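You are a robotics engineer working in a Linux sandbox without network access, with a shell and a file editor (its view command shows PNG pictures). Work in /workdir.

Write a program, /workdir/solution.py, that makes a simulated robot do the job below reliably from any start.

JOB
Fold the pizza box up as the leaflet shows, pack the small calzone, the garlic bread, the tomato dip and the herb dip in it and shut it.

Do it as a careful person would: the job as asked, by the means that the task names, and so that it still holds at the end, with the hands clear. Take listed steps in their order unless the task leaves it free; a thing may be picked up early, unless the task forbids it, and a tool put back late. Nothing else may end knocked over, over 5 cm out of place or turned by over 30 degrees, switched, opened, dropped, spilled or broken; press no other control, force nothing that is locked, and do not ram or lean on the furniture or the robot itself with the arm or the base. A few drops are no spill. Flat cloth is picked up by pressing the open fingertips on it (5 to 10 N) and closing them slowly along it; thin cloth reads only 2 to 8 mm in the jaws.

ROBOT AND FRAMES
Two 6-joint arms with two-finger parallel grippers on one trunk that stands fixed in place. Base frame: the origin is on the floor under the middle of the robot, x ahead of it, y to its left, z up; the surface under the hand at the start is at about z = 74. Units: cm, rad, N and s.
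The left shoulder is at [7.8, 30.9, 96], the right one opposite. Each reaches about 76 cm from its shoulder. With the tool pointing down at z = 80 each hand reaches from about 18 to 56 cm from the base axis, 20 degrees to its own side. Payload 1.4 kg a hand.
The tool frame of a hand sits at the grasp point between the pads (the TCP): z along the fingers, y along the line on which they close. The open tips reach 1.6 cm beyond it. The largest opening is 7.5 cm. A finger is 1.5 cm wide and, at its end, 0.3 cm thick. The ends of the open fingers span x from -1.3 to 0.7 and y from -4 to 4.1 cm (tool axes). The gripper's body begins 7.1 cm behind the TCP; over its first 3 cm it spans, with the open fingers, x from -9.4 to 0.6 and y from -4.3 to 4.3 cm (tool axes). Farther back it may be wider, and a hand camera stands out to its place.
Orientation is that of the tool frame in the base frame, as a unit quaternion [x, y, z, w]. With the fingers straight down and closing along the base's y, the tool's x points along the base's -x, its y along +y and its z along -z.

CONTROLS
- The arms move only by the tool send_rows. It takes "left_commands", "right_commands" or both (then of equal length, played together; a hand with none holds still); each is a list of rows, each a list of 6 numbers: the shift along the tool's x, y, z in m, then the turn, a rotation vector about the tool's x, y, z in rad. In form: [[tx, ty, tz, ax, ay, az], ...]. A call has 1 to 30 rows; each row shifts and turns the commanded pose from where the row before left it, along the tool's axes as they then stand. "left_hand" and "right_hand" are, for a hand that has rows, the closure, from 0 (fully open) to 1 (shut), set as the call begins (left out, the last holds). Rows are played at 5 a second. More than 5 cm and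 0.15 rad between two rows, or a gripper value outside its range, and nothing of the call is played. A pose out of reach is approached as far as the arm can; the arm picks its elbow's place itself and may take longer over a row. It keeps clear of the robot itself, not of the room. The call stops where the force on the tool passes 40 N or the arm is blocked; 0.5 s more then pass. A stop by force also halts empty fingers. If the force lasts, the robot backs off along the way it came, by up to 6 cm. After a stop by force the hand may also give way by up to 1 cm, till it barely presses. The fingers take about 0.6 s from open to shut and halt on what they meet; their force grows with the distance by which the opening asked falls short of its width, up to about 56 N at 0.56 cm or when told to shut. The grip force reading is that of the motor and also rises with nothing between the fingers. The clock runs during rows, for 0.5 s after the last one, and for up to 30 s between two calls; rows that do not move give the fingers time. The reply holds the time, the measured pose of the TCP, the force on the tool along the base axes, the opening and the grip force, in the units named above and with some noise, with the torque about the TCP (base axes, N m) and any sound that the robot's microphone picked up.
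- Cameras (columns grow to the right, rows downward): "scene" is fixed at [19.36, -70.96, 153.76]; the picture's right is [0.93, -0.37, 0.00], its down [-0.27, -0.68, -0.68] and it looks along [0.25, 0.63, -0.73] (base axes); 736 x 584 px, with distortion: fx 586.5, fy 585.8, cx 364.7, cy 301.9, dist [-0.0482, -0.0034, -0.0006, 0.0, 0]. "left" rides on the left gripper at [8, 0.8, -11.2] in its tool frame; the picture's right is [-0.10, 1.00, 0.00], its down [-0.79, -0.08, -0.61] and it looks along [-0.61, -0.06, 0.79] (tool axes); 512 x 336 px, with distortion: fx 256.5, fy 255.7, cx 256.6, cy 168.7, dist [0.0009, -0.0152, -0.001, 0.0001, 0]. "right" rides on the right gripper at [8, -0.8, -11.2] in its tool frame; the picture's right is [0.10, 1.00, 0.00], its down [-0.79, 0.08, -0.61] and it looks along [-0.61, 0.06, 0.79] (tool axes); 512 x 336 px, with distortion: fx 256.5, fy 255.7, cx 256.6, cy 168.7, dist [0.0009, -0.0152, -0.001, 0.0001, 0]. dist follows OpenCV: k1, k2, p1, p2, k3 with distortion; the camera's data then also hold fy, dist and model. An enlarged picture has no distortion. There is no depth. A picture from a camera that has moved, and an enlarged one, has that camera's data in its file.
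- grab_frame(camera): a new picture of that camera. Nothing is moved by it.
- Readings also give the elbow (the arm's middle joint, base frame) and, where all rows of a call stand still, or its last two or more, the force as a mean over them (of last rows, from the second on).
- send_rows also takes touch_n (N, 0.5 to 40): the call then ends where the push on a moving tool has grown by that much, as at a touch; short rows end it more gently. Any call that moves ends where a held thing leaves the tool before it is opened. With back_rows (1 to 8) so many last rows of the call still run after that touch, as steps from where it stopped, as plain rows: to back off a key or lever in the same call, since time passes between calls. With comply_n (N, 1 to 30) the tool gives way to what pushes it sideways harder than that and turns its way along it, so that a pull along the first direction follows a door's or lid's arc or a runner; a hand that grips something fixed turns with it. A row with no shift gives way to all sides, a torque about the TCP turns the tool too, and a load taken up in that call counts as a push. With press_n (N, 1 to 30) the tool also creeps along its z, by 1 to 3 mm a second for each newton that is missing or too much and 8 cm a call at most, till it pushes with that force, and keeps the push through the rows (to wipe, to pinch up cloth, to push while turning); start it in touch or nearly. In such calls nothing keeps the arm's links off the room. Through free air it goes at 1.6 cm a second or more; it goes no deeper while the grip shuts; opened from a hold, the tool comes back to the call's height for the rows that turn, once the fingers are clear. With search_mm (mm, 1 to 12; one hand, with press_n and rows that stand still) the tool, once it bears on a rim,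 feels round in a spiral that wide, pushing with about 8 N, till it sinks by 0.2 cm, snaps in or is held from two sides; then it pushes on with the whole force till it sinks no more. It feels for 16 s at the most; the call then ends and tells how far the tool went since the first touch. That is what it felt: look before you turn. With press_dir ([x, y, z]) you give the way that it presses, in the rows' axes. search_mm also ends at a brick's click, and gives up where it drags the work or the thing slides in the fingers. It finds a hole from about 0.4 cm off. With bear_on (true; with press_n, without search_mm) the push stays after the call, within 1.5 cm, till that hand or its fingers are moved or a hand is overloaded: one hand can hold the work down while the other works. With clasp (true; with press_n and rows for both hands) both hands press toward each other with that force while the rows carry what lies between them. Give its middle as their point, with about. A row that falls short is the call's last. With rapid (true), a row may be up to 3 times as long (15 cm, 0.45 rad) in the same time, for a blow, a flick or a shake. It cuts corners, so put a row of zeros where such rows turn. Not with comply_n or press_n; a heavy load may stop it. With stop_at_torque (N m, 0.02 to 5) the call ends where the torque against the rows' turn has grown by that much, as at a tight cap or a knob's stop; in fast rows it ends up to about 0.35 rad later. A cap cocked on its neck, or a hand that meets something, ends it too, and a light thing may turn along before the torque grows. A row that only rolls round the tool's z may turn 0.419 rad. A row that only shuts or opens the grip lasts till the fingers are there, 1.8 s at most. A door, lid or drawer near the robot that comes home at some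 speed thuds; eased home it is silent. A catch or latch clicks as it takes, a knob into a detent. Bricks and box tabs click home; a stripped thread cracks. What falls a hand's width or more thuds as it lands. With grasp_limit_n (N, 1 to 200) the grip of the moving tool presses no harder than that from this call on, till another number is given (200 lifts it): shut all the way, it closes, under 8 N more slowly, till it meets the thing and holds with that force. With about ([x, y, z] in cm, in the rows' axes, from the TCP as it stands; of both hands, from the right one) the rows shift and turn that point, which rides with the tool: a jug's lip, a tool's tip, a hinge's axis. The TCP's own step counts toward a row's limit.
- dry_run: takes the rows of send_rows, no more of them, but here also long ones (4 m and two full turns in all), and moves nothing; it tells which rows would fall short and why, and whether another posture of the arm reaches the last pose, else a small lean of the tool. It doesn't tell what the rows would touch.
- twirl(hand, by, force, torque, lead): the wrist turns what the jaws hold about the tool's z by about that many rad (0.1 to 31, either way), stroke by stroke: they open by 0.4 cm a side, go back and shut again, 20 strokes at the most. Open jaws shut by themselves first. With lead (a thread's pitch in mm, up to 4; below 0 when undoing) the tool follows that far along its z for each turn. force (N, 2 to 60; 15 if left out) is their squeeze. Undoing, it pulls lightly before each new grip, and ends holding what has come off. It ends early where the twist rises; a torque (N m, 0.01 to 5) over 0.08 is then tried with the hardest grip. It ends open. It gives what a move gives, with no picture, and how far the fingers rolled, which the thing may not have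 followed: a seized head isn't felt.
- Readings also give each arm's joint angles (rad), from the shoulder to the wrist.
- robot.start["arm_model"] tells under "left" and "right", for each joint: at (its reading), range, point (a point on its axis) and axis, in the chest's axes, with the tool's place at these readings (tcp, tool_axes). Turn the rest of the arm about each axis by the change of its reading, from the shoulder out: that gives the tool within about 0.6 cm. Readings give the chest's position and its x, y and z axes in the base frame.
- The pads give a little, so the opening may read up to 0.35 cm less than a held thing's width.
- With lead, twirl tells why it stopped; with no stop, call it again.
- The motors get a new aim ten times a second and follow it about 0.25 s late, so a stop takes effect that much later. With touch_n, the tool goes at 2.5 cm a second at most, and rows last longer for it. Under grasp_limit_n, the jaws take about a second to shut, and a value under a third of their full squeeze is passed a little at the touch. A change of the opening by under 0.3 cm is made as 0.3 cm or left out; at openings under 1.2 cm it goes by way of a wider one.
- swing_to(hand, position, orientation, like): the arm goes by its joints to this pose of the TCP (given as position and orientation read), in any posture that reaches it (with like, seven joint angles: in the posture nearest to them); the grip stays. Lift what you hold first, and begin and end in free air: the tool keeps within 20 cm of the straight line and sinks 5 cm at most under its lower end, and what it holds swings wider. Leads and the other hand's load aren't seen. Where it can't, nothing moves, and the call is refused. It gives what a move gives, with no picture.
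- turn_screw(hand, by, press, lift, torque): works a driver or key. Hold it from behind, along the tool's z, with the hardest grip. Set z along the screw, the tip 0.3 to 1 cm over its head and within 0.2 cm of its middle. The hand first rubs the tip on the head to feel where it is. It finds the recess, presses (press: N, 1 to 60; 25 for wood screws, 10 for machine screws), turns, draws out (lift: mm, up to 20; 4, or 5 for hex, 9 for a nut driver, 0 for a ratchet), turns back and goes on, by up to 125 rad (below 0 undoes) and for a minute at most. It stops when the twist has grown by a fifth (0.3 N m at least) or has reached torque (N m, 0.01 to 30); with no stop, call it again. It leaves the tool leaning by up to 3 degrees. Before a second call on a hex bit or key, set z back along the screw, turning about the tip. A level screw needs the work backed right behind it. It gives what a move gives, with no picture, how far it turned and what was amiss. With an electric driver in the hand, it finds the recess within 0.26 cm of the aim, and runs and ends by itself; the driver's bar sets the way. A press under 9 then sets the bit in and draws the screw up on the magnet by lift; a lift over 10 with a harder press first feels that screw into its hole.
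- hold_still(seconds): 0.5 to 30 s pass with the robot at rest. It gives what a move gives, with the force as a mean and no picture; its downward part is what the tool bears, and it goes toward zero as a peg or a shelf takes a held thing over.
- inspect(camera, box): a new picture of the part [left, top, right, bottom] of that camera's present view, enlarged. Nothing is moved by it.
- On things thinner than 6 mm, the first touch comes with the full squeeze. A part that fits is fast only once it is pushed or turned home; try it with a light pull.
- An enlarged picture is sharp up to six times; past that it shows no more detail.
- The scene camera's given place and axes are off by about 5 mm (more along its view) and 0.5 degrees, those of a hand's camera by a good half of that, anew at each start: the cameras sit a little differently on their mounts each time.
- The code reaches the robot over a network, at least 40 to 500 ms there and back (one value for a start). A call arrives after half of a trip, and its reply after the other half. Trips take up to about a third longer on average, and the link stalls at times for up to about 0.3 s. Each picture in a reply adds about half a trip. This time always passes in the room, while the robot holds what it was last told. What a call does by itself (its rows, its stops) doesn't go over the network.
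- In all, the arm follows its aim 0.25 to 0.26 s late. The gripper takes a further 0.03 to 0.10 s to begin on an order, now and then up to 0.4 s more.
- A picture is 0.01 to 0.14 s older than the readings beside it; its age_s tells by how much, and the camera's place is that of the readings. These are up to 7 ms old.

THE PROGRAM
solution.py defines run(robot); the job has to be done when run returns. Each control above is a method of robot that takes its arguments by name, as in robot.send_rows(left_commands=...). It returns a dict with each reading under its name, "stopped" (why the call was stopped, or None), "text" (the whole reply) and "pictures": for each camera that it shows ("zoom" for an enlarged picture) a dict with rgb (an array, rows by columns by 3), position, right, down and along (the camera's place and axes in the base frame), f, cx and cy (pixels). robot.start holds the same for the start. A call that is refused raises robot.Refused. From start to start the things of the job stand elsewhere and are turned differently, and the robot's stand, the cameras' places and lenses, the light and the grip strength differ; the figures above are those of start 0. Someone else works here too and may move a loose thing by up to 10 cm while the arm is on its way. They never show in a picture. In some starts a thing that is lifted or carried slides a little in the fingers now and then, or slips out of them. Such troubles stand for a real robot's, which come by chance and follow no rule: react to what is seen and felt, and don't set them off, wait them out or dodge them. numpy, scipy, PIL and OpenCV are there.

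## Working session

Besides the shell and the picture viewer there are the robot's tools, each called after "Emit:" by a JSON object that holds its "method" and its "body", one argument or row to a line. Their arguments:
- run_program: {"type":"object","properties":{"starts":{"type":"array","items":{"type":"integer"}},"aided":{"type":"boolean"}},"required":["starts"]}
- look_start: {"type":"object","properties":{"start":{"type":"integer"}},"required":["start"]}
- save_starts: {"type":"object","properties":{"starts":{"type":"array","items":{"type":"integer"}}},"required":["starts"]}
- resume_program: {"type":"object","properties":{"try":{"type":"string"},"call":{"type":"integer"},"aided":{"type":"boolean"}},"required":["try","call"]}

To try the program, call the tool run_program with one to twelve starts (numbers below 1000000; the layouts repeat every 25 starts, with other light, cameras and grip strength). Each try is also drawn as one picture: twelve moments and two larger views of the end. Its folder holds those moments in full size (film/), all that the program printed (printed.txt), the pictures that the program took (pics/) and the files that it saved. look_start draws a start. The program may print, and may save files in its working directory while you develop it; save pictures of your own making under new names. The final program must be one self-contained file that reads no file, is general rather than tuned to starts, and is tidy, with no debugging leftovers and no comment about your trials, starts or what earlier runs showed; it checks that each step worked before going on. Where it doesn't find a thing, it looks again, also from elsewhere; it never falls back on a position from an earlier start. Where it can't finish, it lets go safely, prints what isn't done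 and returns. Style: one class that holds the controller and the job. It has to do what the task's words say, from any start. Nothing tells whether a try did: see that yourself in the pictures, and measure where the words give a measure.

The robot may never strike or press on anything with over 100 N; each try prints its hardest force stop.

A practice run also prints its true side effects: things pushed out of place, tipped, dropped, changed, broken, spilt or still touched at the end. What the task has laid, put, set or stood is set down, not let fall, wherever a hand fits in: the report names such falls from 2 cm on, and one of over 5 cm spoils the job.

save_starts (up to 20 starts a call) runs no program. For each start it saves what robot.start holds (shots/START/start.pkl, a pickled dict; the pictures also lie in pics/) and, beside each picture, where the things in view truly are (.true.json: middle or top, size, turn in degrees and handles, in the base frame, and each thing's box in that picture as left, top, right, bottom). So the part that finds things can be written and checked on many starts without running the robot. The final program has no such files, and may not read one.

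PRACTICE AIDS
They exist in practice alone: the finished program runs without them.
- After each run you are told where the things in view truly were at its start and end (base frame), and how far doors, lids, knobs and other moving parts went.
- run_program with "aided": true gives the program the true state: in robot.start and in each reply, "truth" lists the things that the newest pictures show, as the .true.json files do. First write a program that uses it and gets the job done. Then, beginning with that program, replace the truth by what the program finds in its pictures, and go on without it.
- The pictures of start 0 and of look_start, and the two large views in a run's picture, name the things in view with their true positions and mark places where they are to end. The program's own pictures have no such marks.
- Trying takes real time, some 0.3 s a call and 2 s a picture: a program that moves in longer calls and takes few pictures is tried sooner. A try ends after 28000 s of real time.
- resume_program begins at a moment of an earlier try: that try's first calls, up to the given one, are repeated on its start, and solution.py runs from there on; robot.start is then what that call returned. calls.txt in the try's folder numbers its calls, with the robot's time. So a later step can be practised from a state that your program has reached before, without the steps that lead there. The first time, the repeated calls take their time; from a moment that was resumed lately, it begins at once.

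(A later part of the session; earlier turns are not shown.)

```bash
cd /workdir && ls && wc -l src/*.py dev/*.py && ls runs | tail -30
```

```text
dev
pics
runs
shots
solution.py
src
start0
tmp
   384 src/a_geom.py
   312 src/b_vision.py
   338 src/c_motion.py
   249 src/d_looking.py
   271 src/e_ways.py
   669 src/f_steps.py
     4 src/z_run.py
   225 dev/base.py
    75 dev/base0.py
     6 dev/begin.py
     9 dev/build.py
    24 dev/cal0.py
    16 dev/cal1.py
     2 dev/cal_0.py
    30 dev/cam.py
    23 dev/dbg.py
    90 dev/dev.py
    42 dev/dry.py
     9 dev/drypack.py
    25 dev/e1.py
    30 dev/e2.py
    75 dev/fit0.py
     7 dev/keys.py
    12 dev/lay.py
     6 dev/lays.py
    18 dev/lk.py
    24 dev/map1.py
    19 dev/map2.py
    15 dev/mont.py
     4 dev/off.py
   228 dev/old_steps.py
   255 dev/old_steps2.py
    16 dev/probe.py
     8 dev/sub.py
     5 dev/t.py
    23 dev/vis.py
    24 dev/x1.py
   142 dev/x10.py
    29 dev/x2.py
    36 dev/x3.py
    25 dev/x4.py
    28 dev/x5.py
    54 dev/x6.py
    19 dev/x7.py
    31 dev/x8.py
   163 dev/x9.py
    11 dev/y1.py
  4110 total
064_start12
064_start19
064_start22
064_start5
065_start0
065_start1
065_start19
065_start22
065_start5
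065_start7
066_start0
066_start19
066_start22
066_start5
066_start6
066_start7
067_start0
068_start5
069_start28
069_start33
069_start34
069_start35
069_start37
069_start40
069_start41
069_start43
069_start45
069_start46
069_start48
069_start49
```

```bash
cd /workdir && cat src/f_steps.py
```

```text
    # ------------------------------------------------------------ holding and sliding the box

    def press(self, way, newtons=22):
        self.travel(way.hand, way.poses[0], way.width)
        self.follow(way.hand, way.poses[1], pace=.7)
        self.push(way.hand, -newtons * UP)

    def lift_off(self, hand):
        self.push(hand, 0)
        self.follow(hand, shift(0, 0, 3) @ self.goal(hand))

    def hold_down(self, *plans):
        """The rear hand presses on the base where it leaves the front hand room for all its plans."""
        for _ in range(3):
            if self.arms[self.rear_hand].force.any():
                return
            box, points = self.box, itertools.product((-3, 0, 3), (0, 4))
            holds = self.rate(self.rear_hand, self.press_options(points), self.solids(), box)[:120]
            works = [self.rate(self.front_hand, options, self.solids(FRONT), box) for options in plans]
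            least, chosen = 25, None
            for hold in holds:
                if hold.cost < least:
                    cost = hold.cost + sum(self.best_beside(ways, hold.body)[0] for ways in works)
                    least, chosen = (cost, hold) if cost < least else (least, chosen)
            if chosen is None:
                break
            self.P('hold %.1f' % least)
            self.rest(self.front_hand)
            self.press(chosen)
            self.look(self.front_hand)
            if np.linalg.norm(difference(box, self.box)) > 2.5:
                self.lift_off(self.rear_hand)
        raise RuntimeError('the hands cannot get at the front wall')

    def take(self, hand, squeeze=200):
        """Shuts the hand on a panel."""
        if self.pinch(hand, squeeze) < .1:
            raise RuntimeError('the fingers have missed the card')

    def hold_front(self, height=1.5):
        """The front hand takes the box by its rolled wall."""
        if self.holder is None:
            way = self.handle_way(height, .7)
            self.travel(way.hand, way.poses[0], way.width)
            self.settle(way.hand, .3)
            self.follow(way.hand, way.poses[1])
            self.settle(way.hand)
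            self.take(way.hand)
            self.holder, self.held_at = way.hand, way.poses[1]

    def let_go(self, rise, width=OPEN):
        hand, self.holder = self.holder, None
        self.release(hand, width)
        self.back_off(hand, rise)

    def room_at(self, place, aloft):
        """How much room the box has at a place, among the things and on the table."""
        box = on_table(*place)
        poses = panel_poses(box, self.folds)
        rim = np.vstack([apply(poses[name], strewn(panel.corners, 1.5)[0]) for name, panel in PANELS.items()])
        rooms = [block_distance(solid, rim).min() - 1.5 for solid in [*self.things.values(), *ROBOT_BODY]]
        return min(*rooms, rim[:, 0].min() - (20 if aloft else 14),
                   self.corners(['base'], box)[:, 0].min() - self.table_edge)

    def best_place(self, liked, plans, aloft):
        """A place near the liked one (x, y, yaw) to which the box can slide and where the plans work."""
        arm, here = self.arms[self.holder], self.state()[:3]
        box, goal, grasp = self.box, arm.goal, np.linalg.inv(self.box) @ self.pose(self.holder)
        if self.front_hand == 'left':
            liked = liked[0], -liked[1], np.sign(here[2]) * 180 - liked[2]
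        steps, squeezed = vec(1.5, 2.5, 4), min(0, self.room_at(here, False)) - .5

        @functools.cache
        def cost(offset):
            place = liked + steps * offset
            if self.room_at(place, aloft) < 0 or any(
                    self.room_at(between, False) < squeezed for between in np.linspace(here, place, 6)[1:-1]):
                return np.inf
            try:
                self.box = on_table(*place)
                held = self.best(self.holder, [option([grasp])], PANELS, alone=True)
                arm.goal = held.q[0]
                return held.cost + sum(plan().cost for plan in plans) + np.square(offset).sum() / 15
            except RuntimeError:
                return np.inf
            finally:
                self.box, arm.goal = box, goal

        offsets = sorted(itertools.product(range(-4, 9, 2), range(-8, 7, 2), range(-8, 7, 2)), key=np.linalg.norm)
        best = next((offset for offset in offsets if cost(offset) < np.inf), None)
        if best is None:
            raise RuntimeError('there is no place for the box where the hands can work on it')
        while True:
            better = min((tuple(best + step) for step in np.vstack([np.eye(3), -np.eye(3)])), key=cost)
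            if cost(better) > cost(best) - .1:
                self.P('place', liked + steps * best, 'cost %.1f' % cost(best), cost.cache_info().currsize)
                return on_table(*liked + steps * best)
            best = better

    def bring(self, liked, *plans, aloft=False):
        """The holding hand slides the box to where the plans work; returns the way of the first."""
        hand, target = self.holder, self.best_place(liked, plans, aloft)
        for _ in range(2):
            if np.linalg.norm(difference(self.box, target) * np.repeat([1, 30], 3)) > 1.5:
                self.rest(OTHER[hand])
                self.held_at = target @ np.linalg.inv(self.box) @ self.goal(hand)
                self.follow(hand, self.held_at, 0, pace=1)
                self.settle(hand, .3)
                self.box = target
                self.look(OTHER[hand])
        return plans[0]()

    def take_aloft(self, way):
        """The holding hand tips the box, and the other closes on a panel."""
        box, moves = self.box, way.moves
        if way.lift:
            self.rest(way.hand)
            self.together({self.holder: moves @ self.held_at})
            self.settle(self.holder, .3)
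        try:
            self.box = moves[-1] @ box
            self.travel(way.hand, way.poses[0], OPEN)
        finally:
            self.box = box
        self.settle(way.hand, .5)
        self.follow(way.hand, way.poses[1])
        self.settle(way.hand, .3)
        self.note('around', way.hand, pic=True)
        self.take(way.hand)

    def until(self, least):
        """Counts the attempts while a crease is folded less than it should be."""
        for attempt in range(5):
            short = [name for name, angle in least.items() if self.folds[name] < angle - attempt]
            if not short:
                return
            if attempt < 4:
                yield attempt
        raise RuntimeError('the %s does not stay folded' % short[0])

    # ------------------------------------------------------------ folding the tray

    def raise_front(self):
        """Takes the front end of the blank up, and ends with the front hand shut on it."""
        hand = self.front_hand
        self.hold_down(self.raise_options())
        for _ in range(4):
            way, inward = self.best(hand, self.raise_options(), FRONT), self.box[:3, 1]
            over, planted, at_edge = way.poses[:3]
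            if self.folds['front'] < 5:
                self.travel(hand, over, way.width)
                self.follow(hand, shift(0, 0, .9) @ planted)
                self.settle(hand)
                for loosening in (True, False):
                    self.follow(hand, planted, -3 * UP, pace=.3)
                    self.follow(hand, at_edge, 5 * inward - 3 * UP, pace=.15)
                    self.note('edge', hand)
                    if loosening:
                        self.follow(hand, [shift(0, 0, z) @ at_edge for z in (1.6, .6)], 5 * inward, pace=.5)
                        self.follow(hand, shift(0, 0, .6) @ planted, 0, pace=.3)
            else:
                self.travel(hand, shift(-1.5 * inward) @ over, way.width)
                self.follow(hand, shift(.5 * UP - 1.5 * inward) @ planted)
                self.settle(hand)
                self.follow(hand, shift(.5 * UP + .5 * inward) @ at_edge, 5 * inward, pace=.5)
            self.follow(hand, way.poses[3:6], 5 * inward, pace=.8)
            self.follow(hand, way.poses[6:-1], 2 * inward)
            self.note('upright', hand, pic=True)
            if self.pinch(hand) > .1:
                self.follow(hand, way.poses[-1], 0)
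                self.folds['front'], self.holder, self.held_at = way.angle, hand, way.poses[-1]
                return
            self.look(hand, 'front')
        raise RuntimeError('the front wall does not come up')

    def lean_outward(self):
        """Takes a new hold on the front wall, from which the blank can be tipped away from the robot."""
        self.rest(self.rear_hand)
        way = self.handle_way(3, 0, 80, 20)
        self.release(way.hand, 1.3)
        self.follow(way.hand, way.poses[1])
        self.settle(way.hand, .3)
        self.take(way.hand)
        self.held_at = way.poses[1]
        self.look(self.rear_hand)

    def start_sides(self):
        """Flat sides cannot be picked up, so the blank is tipped by its front wall to crease them."""
        for side in (self.far, self.near):
            name = side + ' side'
            for _ in self.until({name: 32}):
                if self.holder is None:
                    self.raise_front()
                    self.lift_off(self.rear_hand)
                    self.look(self.rear_hand, 'front')
                if side == self.near:
                    self.lean_outward()
                way = self.bring((39, -9, 10), lambda: self.side_way(name), aloft=True)
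                self.take_aloft(way)
                moves = way.moves
                askew = difference(moves[-1] @ way.poses[2], way.poses[1])
                along = [nudge(move @ way.poses[2], askew * share ** 4)
                         for move, share in zip(moves, np.linspace(0, 1, len(moves)))]
                self.together({self.holder: moves[::-1] @ self.held_at, way.hand: along[::-1]})
                self.follow(way.hand, way.poses[3])
                self.call('hold_still', seconds=2)
                self.follow(way.hand, way.poses[2])
                self.release(way.hand)
                self.follow(way.hand, way.poses[4])
                self.push(self.holder, -10 * UP)
                self.push(self.holder, 0)
                self.folds.update({name: 43, side + ' front ear': -10})
                self.look(way.hand, name)

    def lay_front_down(self):
        hand = self.front_hand
        if self.holder == hand:
            self.bring((39, -9, 10), lambda: self.overbend_way(self.near + ' side'), self.flatten_way)
            self.rest(self.rear_hand)
            self.let_go(9)
            self.folds['front'] = 45
            self.look(hand, 'front')
        for _ in range(3):
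            if self.folds['front'] < 22:
                return
            way = self.flatten_way()
            self.rest(self.rear_hand)
            self.travel(hand, way.poses[0], 0)
            self.follow(hand, way.poses[1:], pace=1.2)
            self.push(hand, -8 * UP)
            self.lift_off(hand)
            self.folds['front'] = 14
            self.look(hand, 'front')
        raise RuntimeError('the front wall does not lie down')

    def raise_side(self, side):
        """Bends a side over till it stays upright, and holds it while its front ear is folded in."""
        name, ear, hand = side + ' side', side + ' front ear', self.rear_hand
        for _ in self.until({name: 74, ear: 60}):
            self.lay_front_down()
            self.rest(self.front_hand)
            way = self.overbend_way(name)
            self.travel(hand, way.poses[0], OPEN)
            self.follow(hand, way.poses[1])
            self.settle(hand, .3)
            self.take(hand)
            if self.folds[name] < 78:
                self.follow(hand, way.poses[2:5 if self.folds[ear] < 30 else 4], -3 * UP)
                self.call('hold_still', seconds=15)
                self.note('over', hand, pic=True)
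                self.follow(hand, way.poses[5], 0)
                self.folds[side + ' back ear'] -= 5
            self.follow(hand, way.poses[6])
            self.folds[name], self.holder, self.held_at = 90, hand, way.poses[6]
            self.look(self.front_hand, name)
            if self.folds[ear] < 60:
                ahead = {self.near: lambda: self.overbend_way(self.far + ' side'),
                         self.far: lambda: self.sweep_way(self.near + ' back ear', 115, alone=True)}
                self.fold_front_ear(self.bring((39, -3, 21), lambda: self.ear_way(ear), ahead[side]))
                self.folds[ear] = 78
            self.let_go(5, 4)
            self.rest(hand)
            self.look(self.front_hand, name, ear)

    def fold_front_ear(self, way):
        hand = way.hand
        self.push(self.holder, -8 * UP)
        self.travel(hand, way.poses[0], OPEN)
        self.follow(hand, shift(1.5 * UP) @ way.poses[1])
        self.settle(hand, .3)
        self.follow(hand, way.poses[1], -8 * UP, pace=.7)
        self.follow(hand, way.poses[2], width=3.5, pace=3)
        self.follow(hand, way.poses[3:-2], 0, OPEN, pace=1.2)
        self.settle(hand, .4)
        self.call('hold_still', seconds=2)
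        self.note('ear', hand, pic=True)
        self.follow(hand, way.poses[-2:])

    def sweep(self, name, way, seconds):
        hand = way.hand
        self.travel(hand, shift(5 * UP) @ way.poses[0], 0)
        self.follow(hand, way.poses[:-1])
        self.follow(hand, way.poses[-1], pace=.7)
        self.settle(hand, .2)
        self.call('hold_still', seconds=seconds)
        self.note('swept', hand, pic=True)
        self.follow(hand, [*way.poses[-2:0:-1], shift(5 * UP) @ way.poses[1]])

    def raise_sides(self):
        for side in (self.near, self.far):
            self.raise_side(side)

    def fold_back_ears(self):
        hand, names = self.front_hand, ('left back ear', 'right back ear')
        for _ in self.until(dict.fromkeys(names, 40)):
            self.rest(self.rear_hand)
            self.press(self.best(hand, self.press_options([(0, -5)], width=0)), 15)
            self.look(self.rear_hand)
            for name in names:
                if self.folds[name] < 40:
                    self.sweep(name, self.sweep_way(name, 115), 1)
                    self.folds[name] = 60
            self.look(self.rear_hand, *names)
            self.lift_off(hand)

    def stroke(self, table):
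        """Leads the front hand through a table of places, openings and forces at the front wall."""
        way = self.best(self.front_hand, self.roll_options(table), FRONT)
        self.travel(way.hand, way.poses[0], way.width)
        forces = np.array([self.box[:3, :3] @ (0, y, z) for *_, y, z in table])
        for width, rows in itertools.groupby(range(1, len(table)), lambda k: table[k][3]):
            rows = list(rows)
            self.follow(way.hand, way.poses[rows], forces[rows], width, pace=1)
        width = self.pinch(way.hand, rows=6)
        self.note('stroke', way.hand, pic=True)
        return width

    def seat_tabs(self):
        """With the rolled wall between the fingers, draws its inner side down till the tabs click."""
< truncated lines 321-356 >
...               self.back_off(hand, 6)
                self.folds['top'] = 42
                self.look(hand, 'front', 'top')
            else:
                self.raise_front()
                hinge = self.box @ self.hinge('front')
                self.follow(hand, turn(hinge[:3, 0], self.folds['front'] - 94, hinge[:3, 3]) @ self.held_at)
                self.call('hold_still', seconds=5)
                self.let_go(9)
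                self.folds['front'] = 52
                self.look(hand, 'front')
        raise RuntimeError('the tabs do not click into their slots')

    def press_wall_top(self):
        """Presses the seated tabs fully home."""
        hand = self.front_hand
        if self.arms[self.rear_hand].force.any():
            self.lift_off(self.rear_hand)
        self.rest(self.rear_hand)
        way = self.best(hand, self.press_options([(0, -9.6)], 5.3, OPEN, (90, 270), 18), FRONT)
        self.travel(hand, way.poses[0], OPEN)
        self.follow(hand, shift(.7 * UP) @ way.poses[1])
        self.settle(hand)
        self.follow(hand, way.poses[1], pace=.5)
        for newtons in (10, 18, 26):
            self.push(hand, -newtons * UP)
        self.note('top', hand, pic=True)
        self.lift_off(hand)
        self.look(hand, 'front')
        if self.folds['front'] < 80:
            raise RuntimeError('the front wall does not stay up')

    # ------------------------------------------------------------ creasing the lid

    def set_back_ears(self):
        """The back wall gets past the ears only if these stay square."""
        for name in ('left back ear', 'right back ear'):
            for attempt in self.until({name: 87}):
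                self.hold_front()
                way = self.bring((39, -3, 20), lambda: self.sweep_way(name, 158))
                self.push(self.holder, -8 * UP)
                self.sweep(name, way, 10 + 5 * attempt)
                self.folds[name] = 90
                self.look(way.hand, name)

    def raise_lid(self):
        hand = self.rear_hand
        for _ in range(3):
            if self.hinge('flap')[2, 3] > 7:
                return
            self.hold_front()
            way = self.bring((43, -17, 19), self.lift_way, aloft=True)
            self.take_aloft(way)
            moves = way.moves
            down = [nudge(way.poses[1], difference(*way.poses[1:3]) * share) for share in np.linspace(0, 1, len(moves))]
            self.together({self.holder: moves[::-1] @ self.held_at, hand: down})
            self.push(self.holder, -10 * UP)
            self.follow(hand, way.poses[3:5], [self.box[:3, :3] @ polar(0, a, 2) for a in (115, 85)])
            self.call('hold_still', seconds=5)
            self.note('up', hand, pic=True)
            self.follow(hand, way.poses[[3, 5]], 0)
            self.release(hand)
            self.follow(hand, way.poses[6])
            self.folds.update(back=20, lid=20)
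            self.look(hand, 'back', 'lid')
        raise RuntimeError('the lid does not stay up')

    def fold_wings(self):
        hand = self.rear_hand
        for name, liked in ((self.far + ' wing', (43, -17, 19)), (self.near + ' wing', (44, -20, 17))):
            for attempt in self.until({name: 81}):
                self.raise_lid()
                self.hold_front()
                way = self.bring(liked, lambda: self.wing_way(name), aloft=True)
                self.take_aloft(way)
                self.push(self.holder, -8 * UP)
                self.follow(hand, way.poses[2:5])
                self.settle(hand, .3)
                self.call('hold_still', seconds=12 + 6 * attempt)
                self.note('over', hand, pic=True)
                self.follow(hand, way.poses[5])
                self.release(hand, 4)
                self.follow(hand, way.poses[6])
                self.back_off(hand, 2)
                self.follow(self.holder, self.held_at, pace=1)
                self.folds[name] = 88
                self.look(hand, 'back', 'lid', name)

    def fold_flap(self):
        hand = self.rear_hand
        for _ in self.until({'flap': 45}):
            self.raise_lid()
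            self.hold_front()
            way = self.bring((40, -12, 13), self.flap_way, aloft=True)
            self.push(self.holder, -8 * UP)
            self.travel(hand, way.poses[0], OPEN)
            self.follow(hand, way.poses[1])
            self.settle(hand, .3)
            self.take(hand)
            self.follow(hand, way.poses[2:4])
            self.settle(hand, .3)
            self.call('hold_still', seconds=8)
            self.note('over', hand, pic=True)
            self.follow(hand, way.poses[4:7])
            self.release(hand)
            self.follow(hand, way.poses[7])
            self.folds.update(back=10, lid=20, flap=58)
            self.look(hand, *LID[:3])
        self.hold_front()
        self.bring((40, -12, 13), self.swing_way, self.cradle_way, aloft=True)
        self.let_go(6, 3)
        self.rest(hand)
        self.look(self.front_hand, 'back', 'lid')

    # ------------------------------------------------------------ packing

    def pick(self, name, hand, target):
        """Takes an item lightly, so that it can be set down at the target; returns the way there."""
        item = ITEMS[name]
        for _ in range(4):
            self.locate(name, hand)
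            way = self.moving_way(name, hand, target)
            self.travel(hand, way.poses[0], OPEN)
            self.settle(hand, .25)
            again = self.spot(name, self.view(hand))
            if again is None or np.linalg.norm((again - self.places[name])[:2, 3]) > 1.3:
                continue
            self.follow(hand, way.poses[1], pace=1)
            self.settle(hand, .2)
            width = self.pinch(hand, item.squeeze, rows=12)
            self.note('picked %.1f N' % self.reading[hand + '_finger_force'], hand)
            if item.size[1] - 2 < width < item.size[1] + 1.2:
                return way
            self.release(hand)
            self.follow(hand, way.poses[0])
        raise RuntimeError('the %s cannot be taken' % name)

    def move_item(self, name, hand, target):
        """Picks an item up and sets it down at a pose, unless it slips out on the way."""
        self.rest(OTHER[hand])
        way = self.pick(name, hand, target)
        width = self.reading[hand + '_grip_width']
        above, down = way.setting.poses
        route = np.concatenate([way.poses[1:], way.carrying.poses, [shift(0, 0, 1.2) @ down]])
        try:
            for poses in (route[1], route[2:-1], route[-1]):
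                self.follow(hand, poses, pace=2.5)
                self.settle(hand, .3)
                if self.reading[hand + '_grip_width'] < width - 2:
                    self.grip(hand, OPEN)
                    return self.lift_off(hand)
            self.follow(hand, shift(0, 0, -.1) @ down, pace=.4)
        except RuntimeError:
            reached = np.linalg.norm((route - self.pose(hand))[:, :3, 3], axis=1).argmin()
            self.holder, self.held_at = hand, route[reached::-1]
            raise
        self.settle(hand, .2)
        self.note('set', hand)
        self.release(hand, way.setting.width)
        self.follow(hand, above)
        self.set_place(name, target)

    def make_room(self):
        """Sets dips that stand where the box will be worked on aside."""
        for name in sorted((name for name in ITEMS if 'dip' in name), key=lambda name: -abs(self.places[name][1, 3])):
            for _ in range(3):
                x, y, _ = here = self.places[name][:3, 3]
                if x > 62 or abs(y) > 45:
                    break
                hand = self.side_of(name)
                spots = GRID[cv2.erode(np.uint8(self.bare_table), np.ones((19, 19))) > 0]
                spots = spots[(spots[:, 1] * np.sign(y) > 50) & (spots[:, 0] > self.table_edge + 5)
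                              & (np.linalg.norm((spots - self.arms[hand].point[0])[:, :2], axis=1) < 52)]
                for solid in self.solids([name])[1:]:
                    spots = spots[block_distance(solid, spots) > 7]
                if not len(spots):
                    break
                self.move_item(name, hand, shift(spots[np.linalg.norm(spots - here, axis=1).argmin()]))
                self.locate(name, hand)
        for hand in HANDS:
            self.rest(hand)

    def hemmed_in(self, name, hand, by):
        """Whether an item is much easier to take once another one has gone."""
        costs = [min((way.cost for way in self.rate(hand, self.grasp_options(ITEMS[name]),
                                                    self.solids(gone), self.places[name])), default=99)
                 for gone in ([name], [name, by])]
        return costs[0] > costs[1] + 3

    def pack(self, name):
        hand, item = self.side_of(name), ITEMS[name]
        if name == 'calzone' and self.hemmed_in(name, hand, 'garlic bread'):
            self.pack('garlic bread')
        for left in range(4, -1, -1):
            facing = self.box @ turn(UP, 180 * (self.front_hand == 'left'))
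            target = facing @ shift(*item.place, CARD) @ turn(UP, 90)
            miss = np.linalg.inv(target) @ self.places[name]
            if np.linalg.norm(miss[:2, 3]) < 1.5 and (len(item.yaws) == 1 or abs(miss[1, 0]) < .4):
                return
            if left:
                self.move_item(name, hand, target)
                self.look(hand)
                self.locate(name, hand)
        raise RuntimeError('the %s does not get to its place' % name)

    # ------------------------------------------------------------ shutting

    def swing_lid_over(self):
        """The rear hand swings the lid over while the front hand keeps the box from sliding."""
        front, rear = self.front_hand, self.rear_hand
        self.hold_front(2.6)
        self.push(front, -10 * UP)
        self.look(rear, *LID[:3])
        way, backward = self.swing_way(), self.box[:3, 1]
        forces = [0 * UP] * 2 + [-newtons * (backward + UP * (back > 86)) for back, *_, newtons in SWING]
        self.travel(rear, way.poses[0], 0)
        self.follow(rear, way.poses[1:7], forces[1:7], pace=1.2)
        self.call('hold_still', seconds=5)
        self.note('swung', front, pic=True)
        hinge = self.box @ self.hinge('front')
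        grasp = np.linalg.inv(hinge) @ self.held_at
        self.release(front, 1.5)
        self.holder = None
        self.follow(front, [hinge @ finger_pose(vec(grasp[0, 3], -.2, 2.6), tilt, -np.degrees(np.arcsin(grasp[0, 2])),
                                                180 * (grasp[1, 1] < 0), 4) for tilt in (5, 25, 48)], 2 * backward, 4)
        for k in range(7, 11):
            self.follow(rear, way.poses[k], forces[k], SWING[k - 2][4], pace=1.2)
        self.note('over', front, pic=True)
        self.back_off(front, 5)
        self.folds.update(back=90, lid=64)
        return way.poses[-1]

    def is_shut(self):
        return self.folds['back'] + self.folds['lid'] > 175 and self.folds['flap'] > 50

    def shut(self):
        front, rear = self.front_hand, self.rear_hand
        if self.is_shut():
            return
        self.rest(rear)
        self.look(front)
        home = self.swing_lid_over()
        self.look(front, 'lid', 'flap')
        way, backward = self.cradle_way(), self.box[:3, 1]
        self.travel(front, way.poses[0], way.widths[0])
        self.follow(front, way.poses[1], pace=.8)
        self.settle(front, .3)
        for pose, width, pace in zip(way.poses[2:], way.widths[1:], (1.5, 1.5, .8, .5)):
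            self.follow(front, pose, 3 * backward - 2 * UP, width, pace)
            self.note('cradle', front, pic=True)
        self.follow(rear, home, -10 * UP - 3 * backward, pace=.8)
        self.release(front, 6)
        self.back_off(front, 5)
        self.folds.update(lid=88, flap=90)
        self.press(self.best(front, self.press_options([(0, -7)], 5.2, 0, most=21), [*PANELS, *ITEMS]), 18)
        self.push(rear, 0)
        self.back_off(rear, 6)
        self.call('hold_still', seconds=5)
        self.lift_off(front)
        self.rest(rear)
        self.look(front, 'lid', 'flap')
        self.rest(front)
        if not self.is_shut():
            raise RuntimeError('the lid does not stay shut')

    # ------------------------------------------------------------ the whole job

    def stand_clear(self):
        """Puts down and lets go of what the hands hold, and takes them out of the way."""
        for hand in sorted(HANDS, key=lambda hand: hand == self.holder):
            moves = [functools.partial(self.release, hand, min(OPEN, self.reading[hand + '_grip_width'] + 2.5)),
                     functools.partial(self.back_off, hand, 6), functools.partial(self.rest, hand)]
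            if hand == self.holder:
                moves.insert(0, functools.partial(self.follow, hand, self.held_at, 0))
            for move in moves:
                with contextlib.suppress(RuntimeError, self.robot.Refused):
                    move()
        self.holder = None

    def steps(self):
        """What is to be done, how, and which creases that may leave at any angle."""
        sides, back_ears = ('left side', 'right side'), ('left back ear', 'right back ear')
        return [('find the box', self.calibrate, None),
                ('find the food', self.find_things, None),
                ('make room', self.make_room, None),
                ('crease the sides', self.start_sides, ('front', *sides)),
                ('raise the sides and fold the front ears in', self.raise_sides, ('front', *sides, *FRONT[3:])),
                ('fold the back ears in', self.fold_back_ears, back_ears),
                ('roll the front wall', self.roll_front, FRONT[:3]),
                ('press its tabs home', self.press_wall_top, ()),
                ('square the back ears', self.set_back_ears, back_ears),
                ('raise the lid and fold its wings in', self.fold_wings, LID),
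                ('fold the flap in', self.fold_flap, LID[:3]),
                *[('pack the ' + name, functools.partial(self.pack, name), ()) for name in ITEMS],
                ('shut the box', self.shut, LID[:3])]

    def attempt(self, what, step, creases):
        """Tries a step up to three times, each time from what the cameras then show."""
        for again in range(3):
            try:
                if again and creases is not None:
                    self.look(HANDS[again % 2], *creases)
                step()
                return True
            except (RuntimeError, self.robot.Refused) as trouble:
                print('Could not %s: %s.' % (what, trouble))
                self.stand_clear()
        return False

    def run(self):
        steps = self.steps()
        while steps and self.attempt(*steps[0]):
            steps.pop(0)
        print('Not done: %s.' % ', '.join(step[0] for step in steps) if steps else 'The box is packed and shut.')
```

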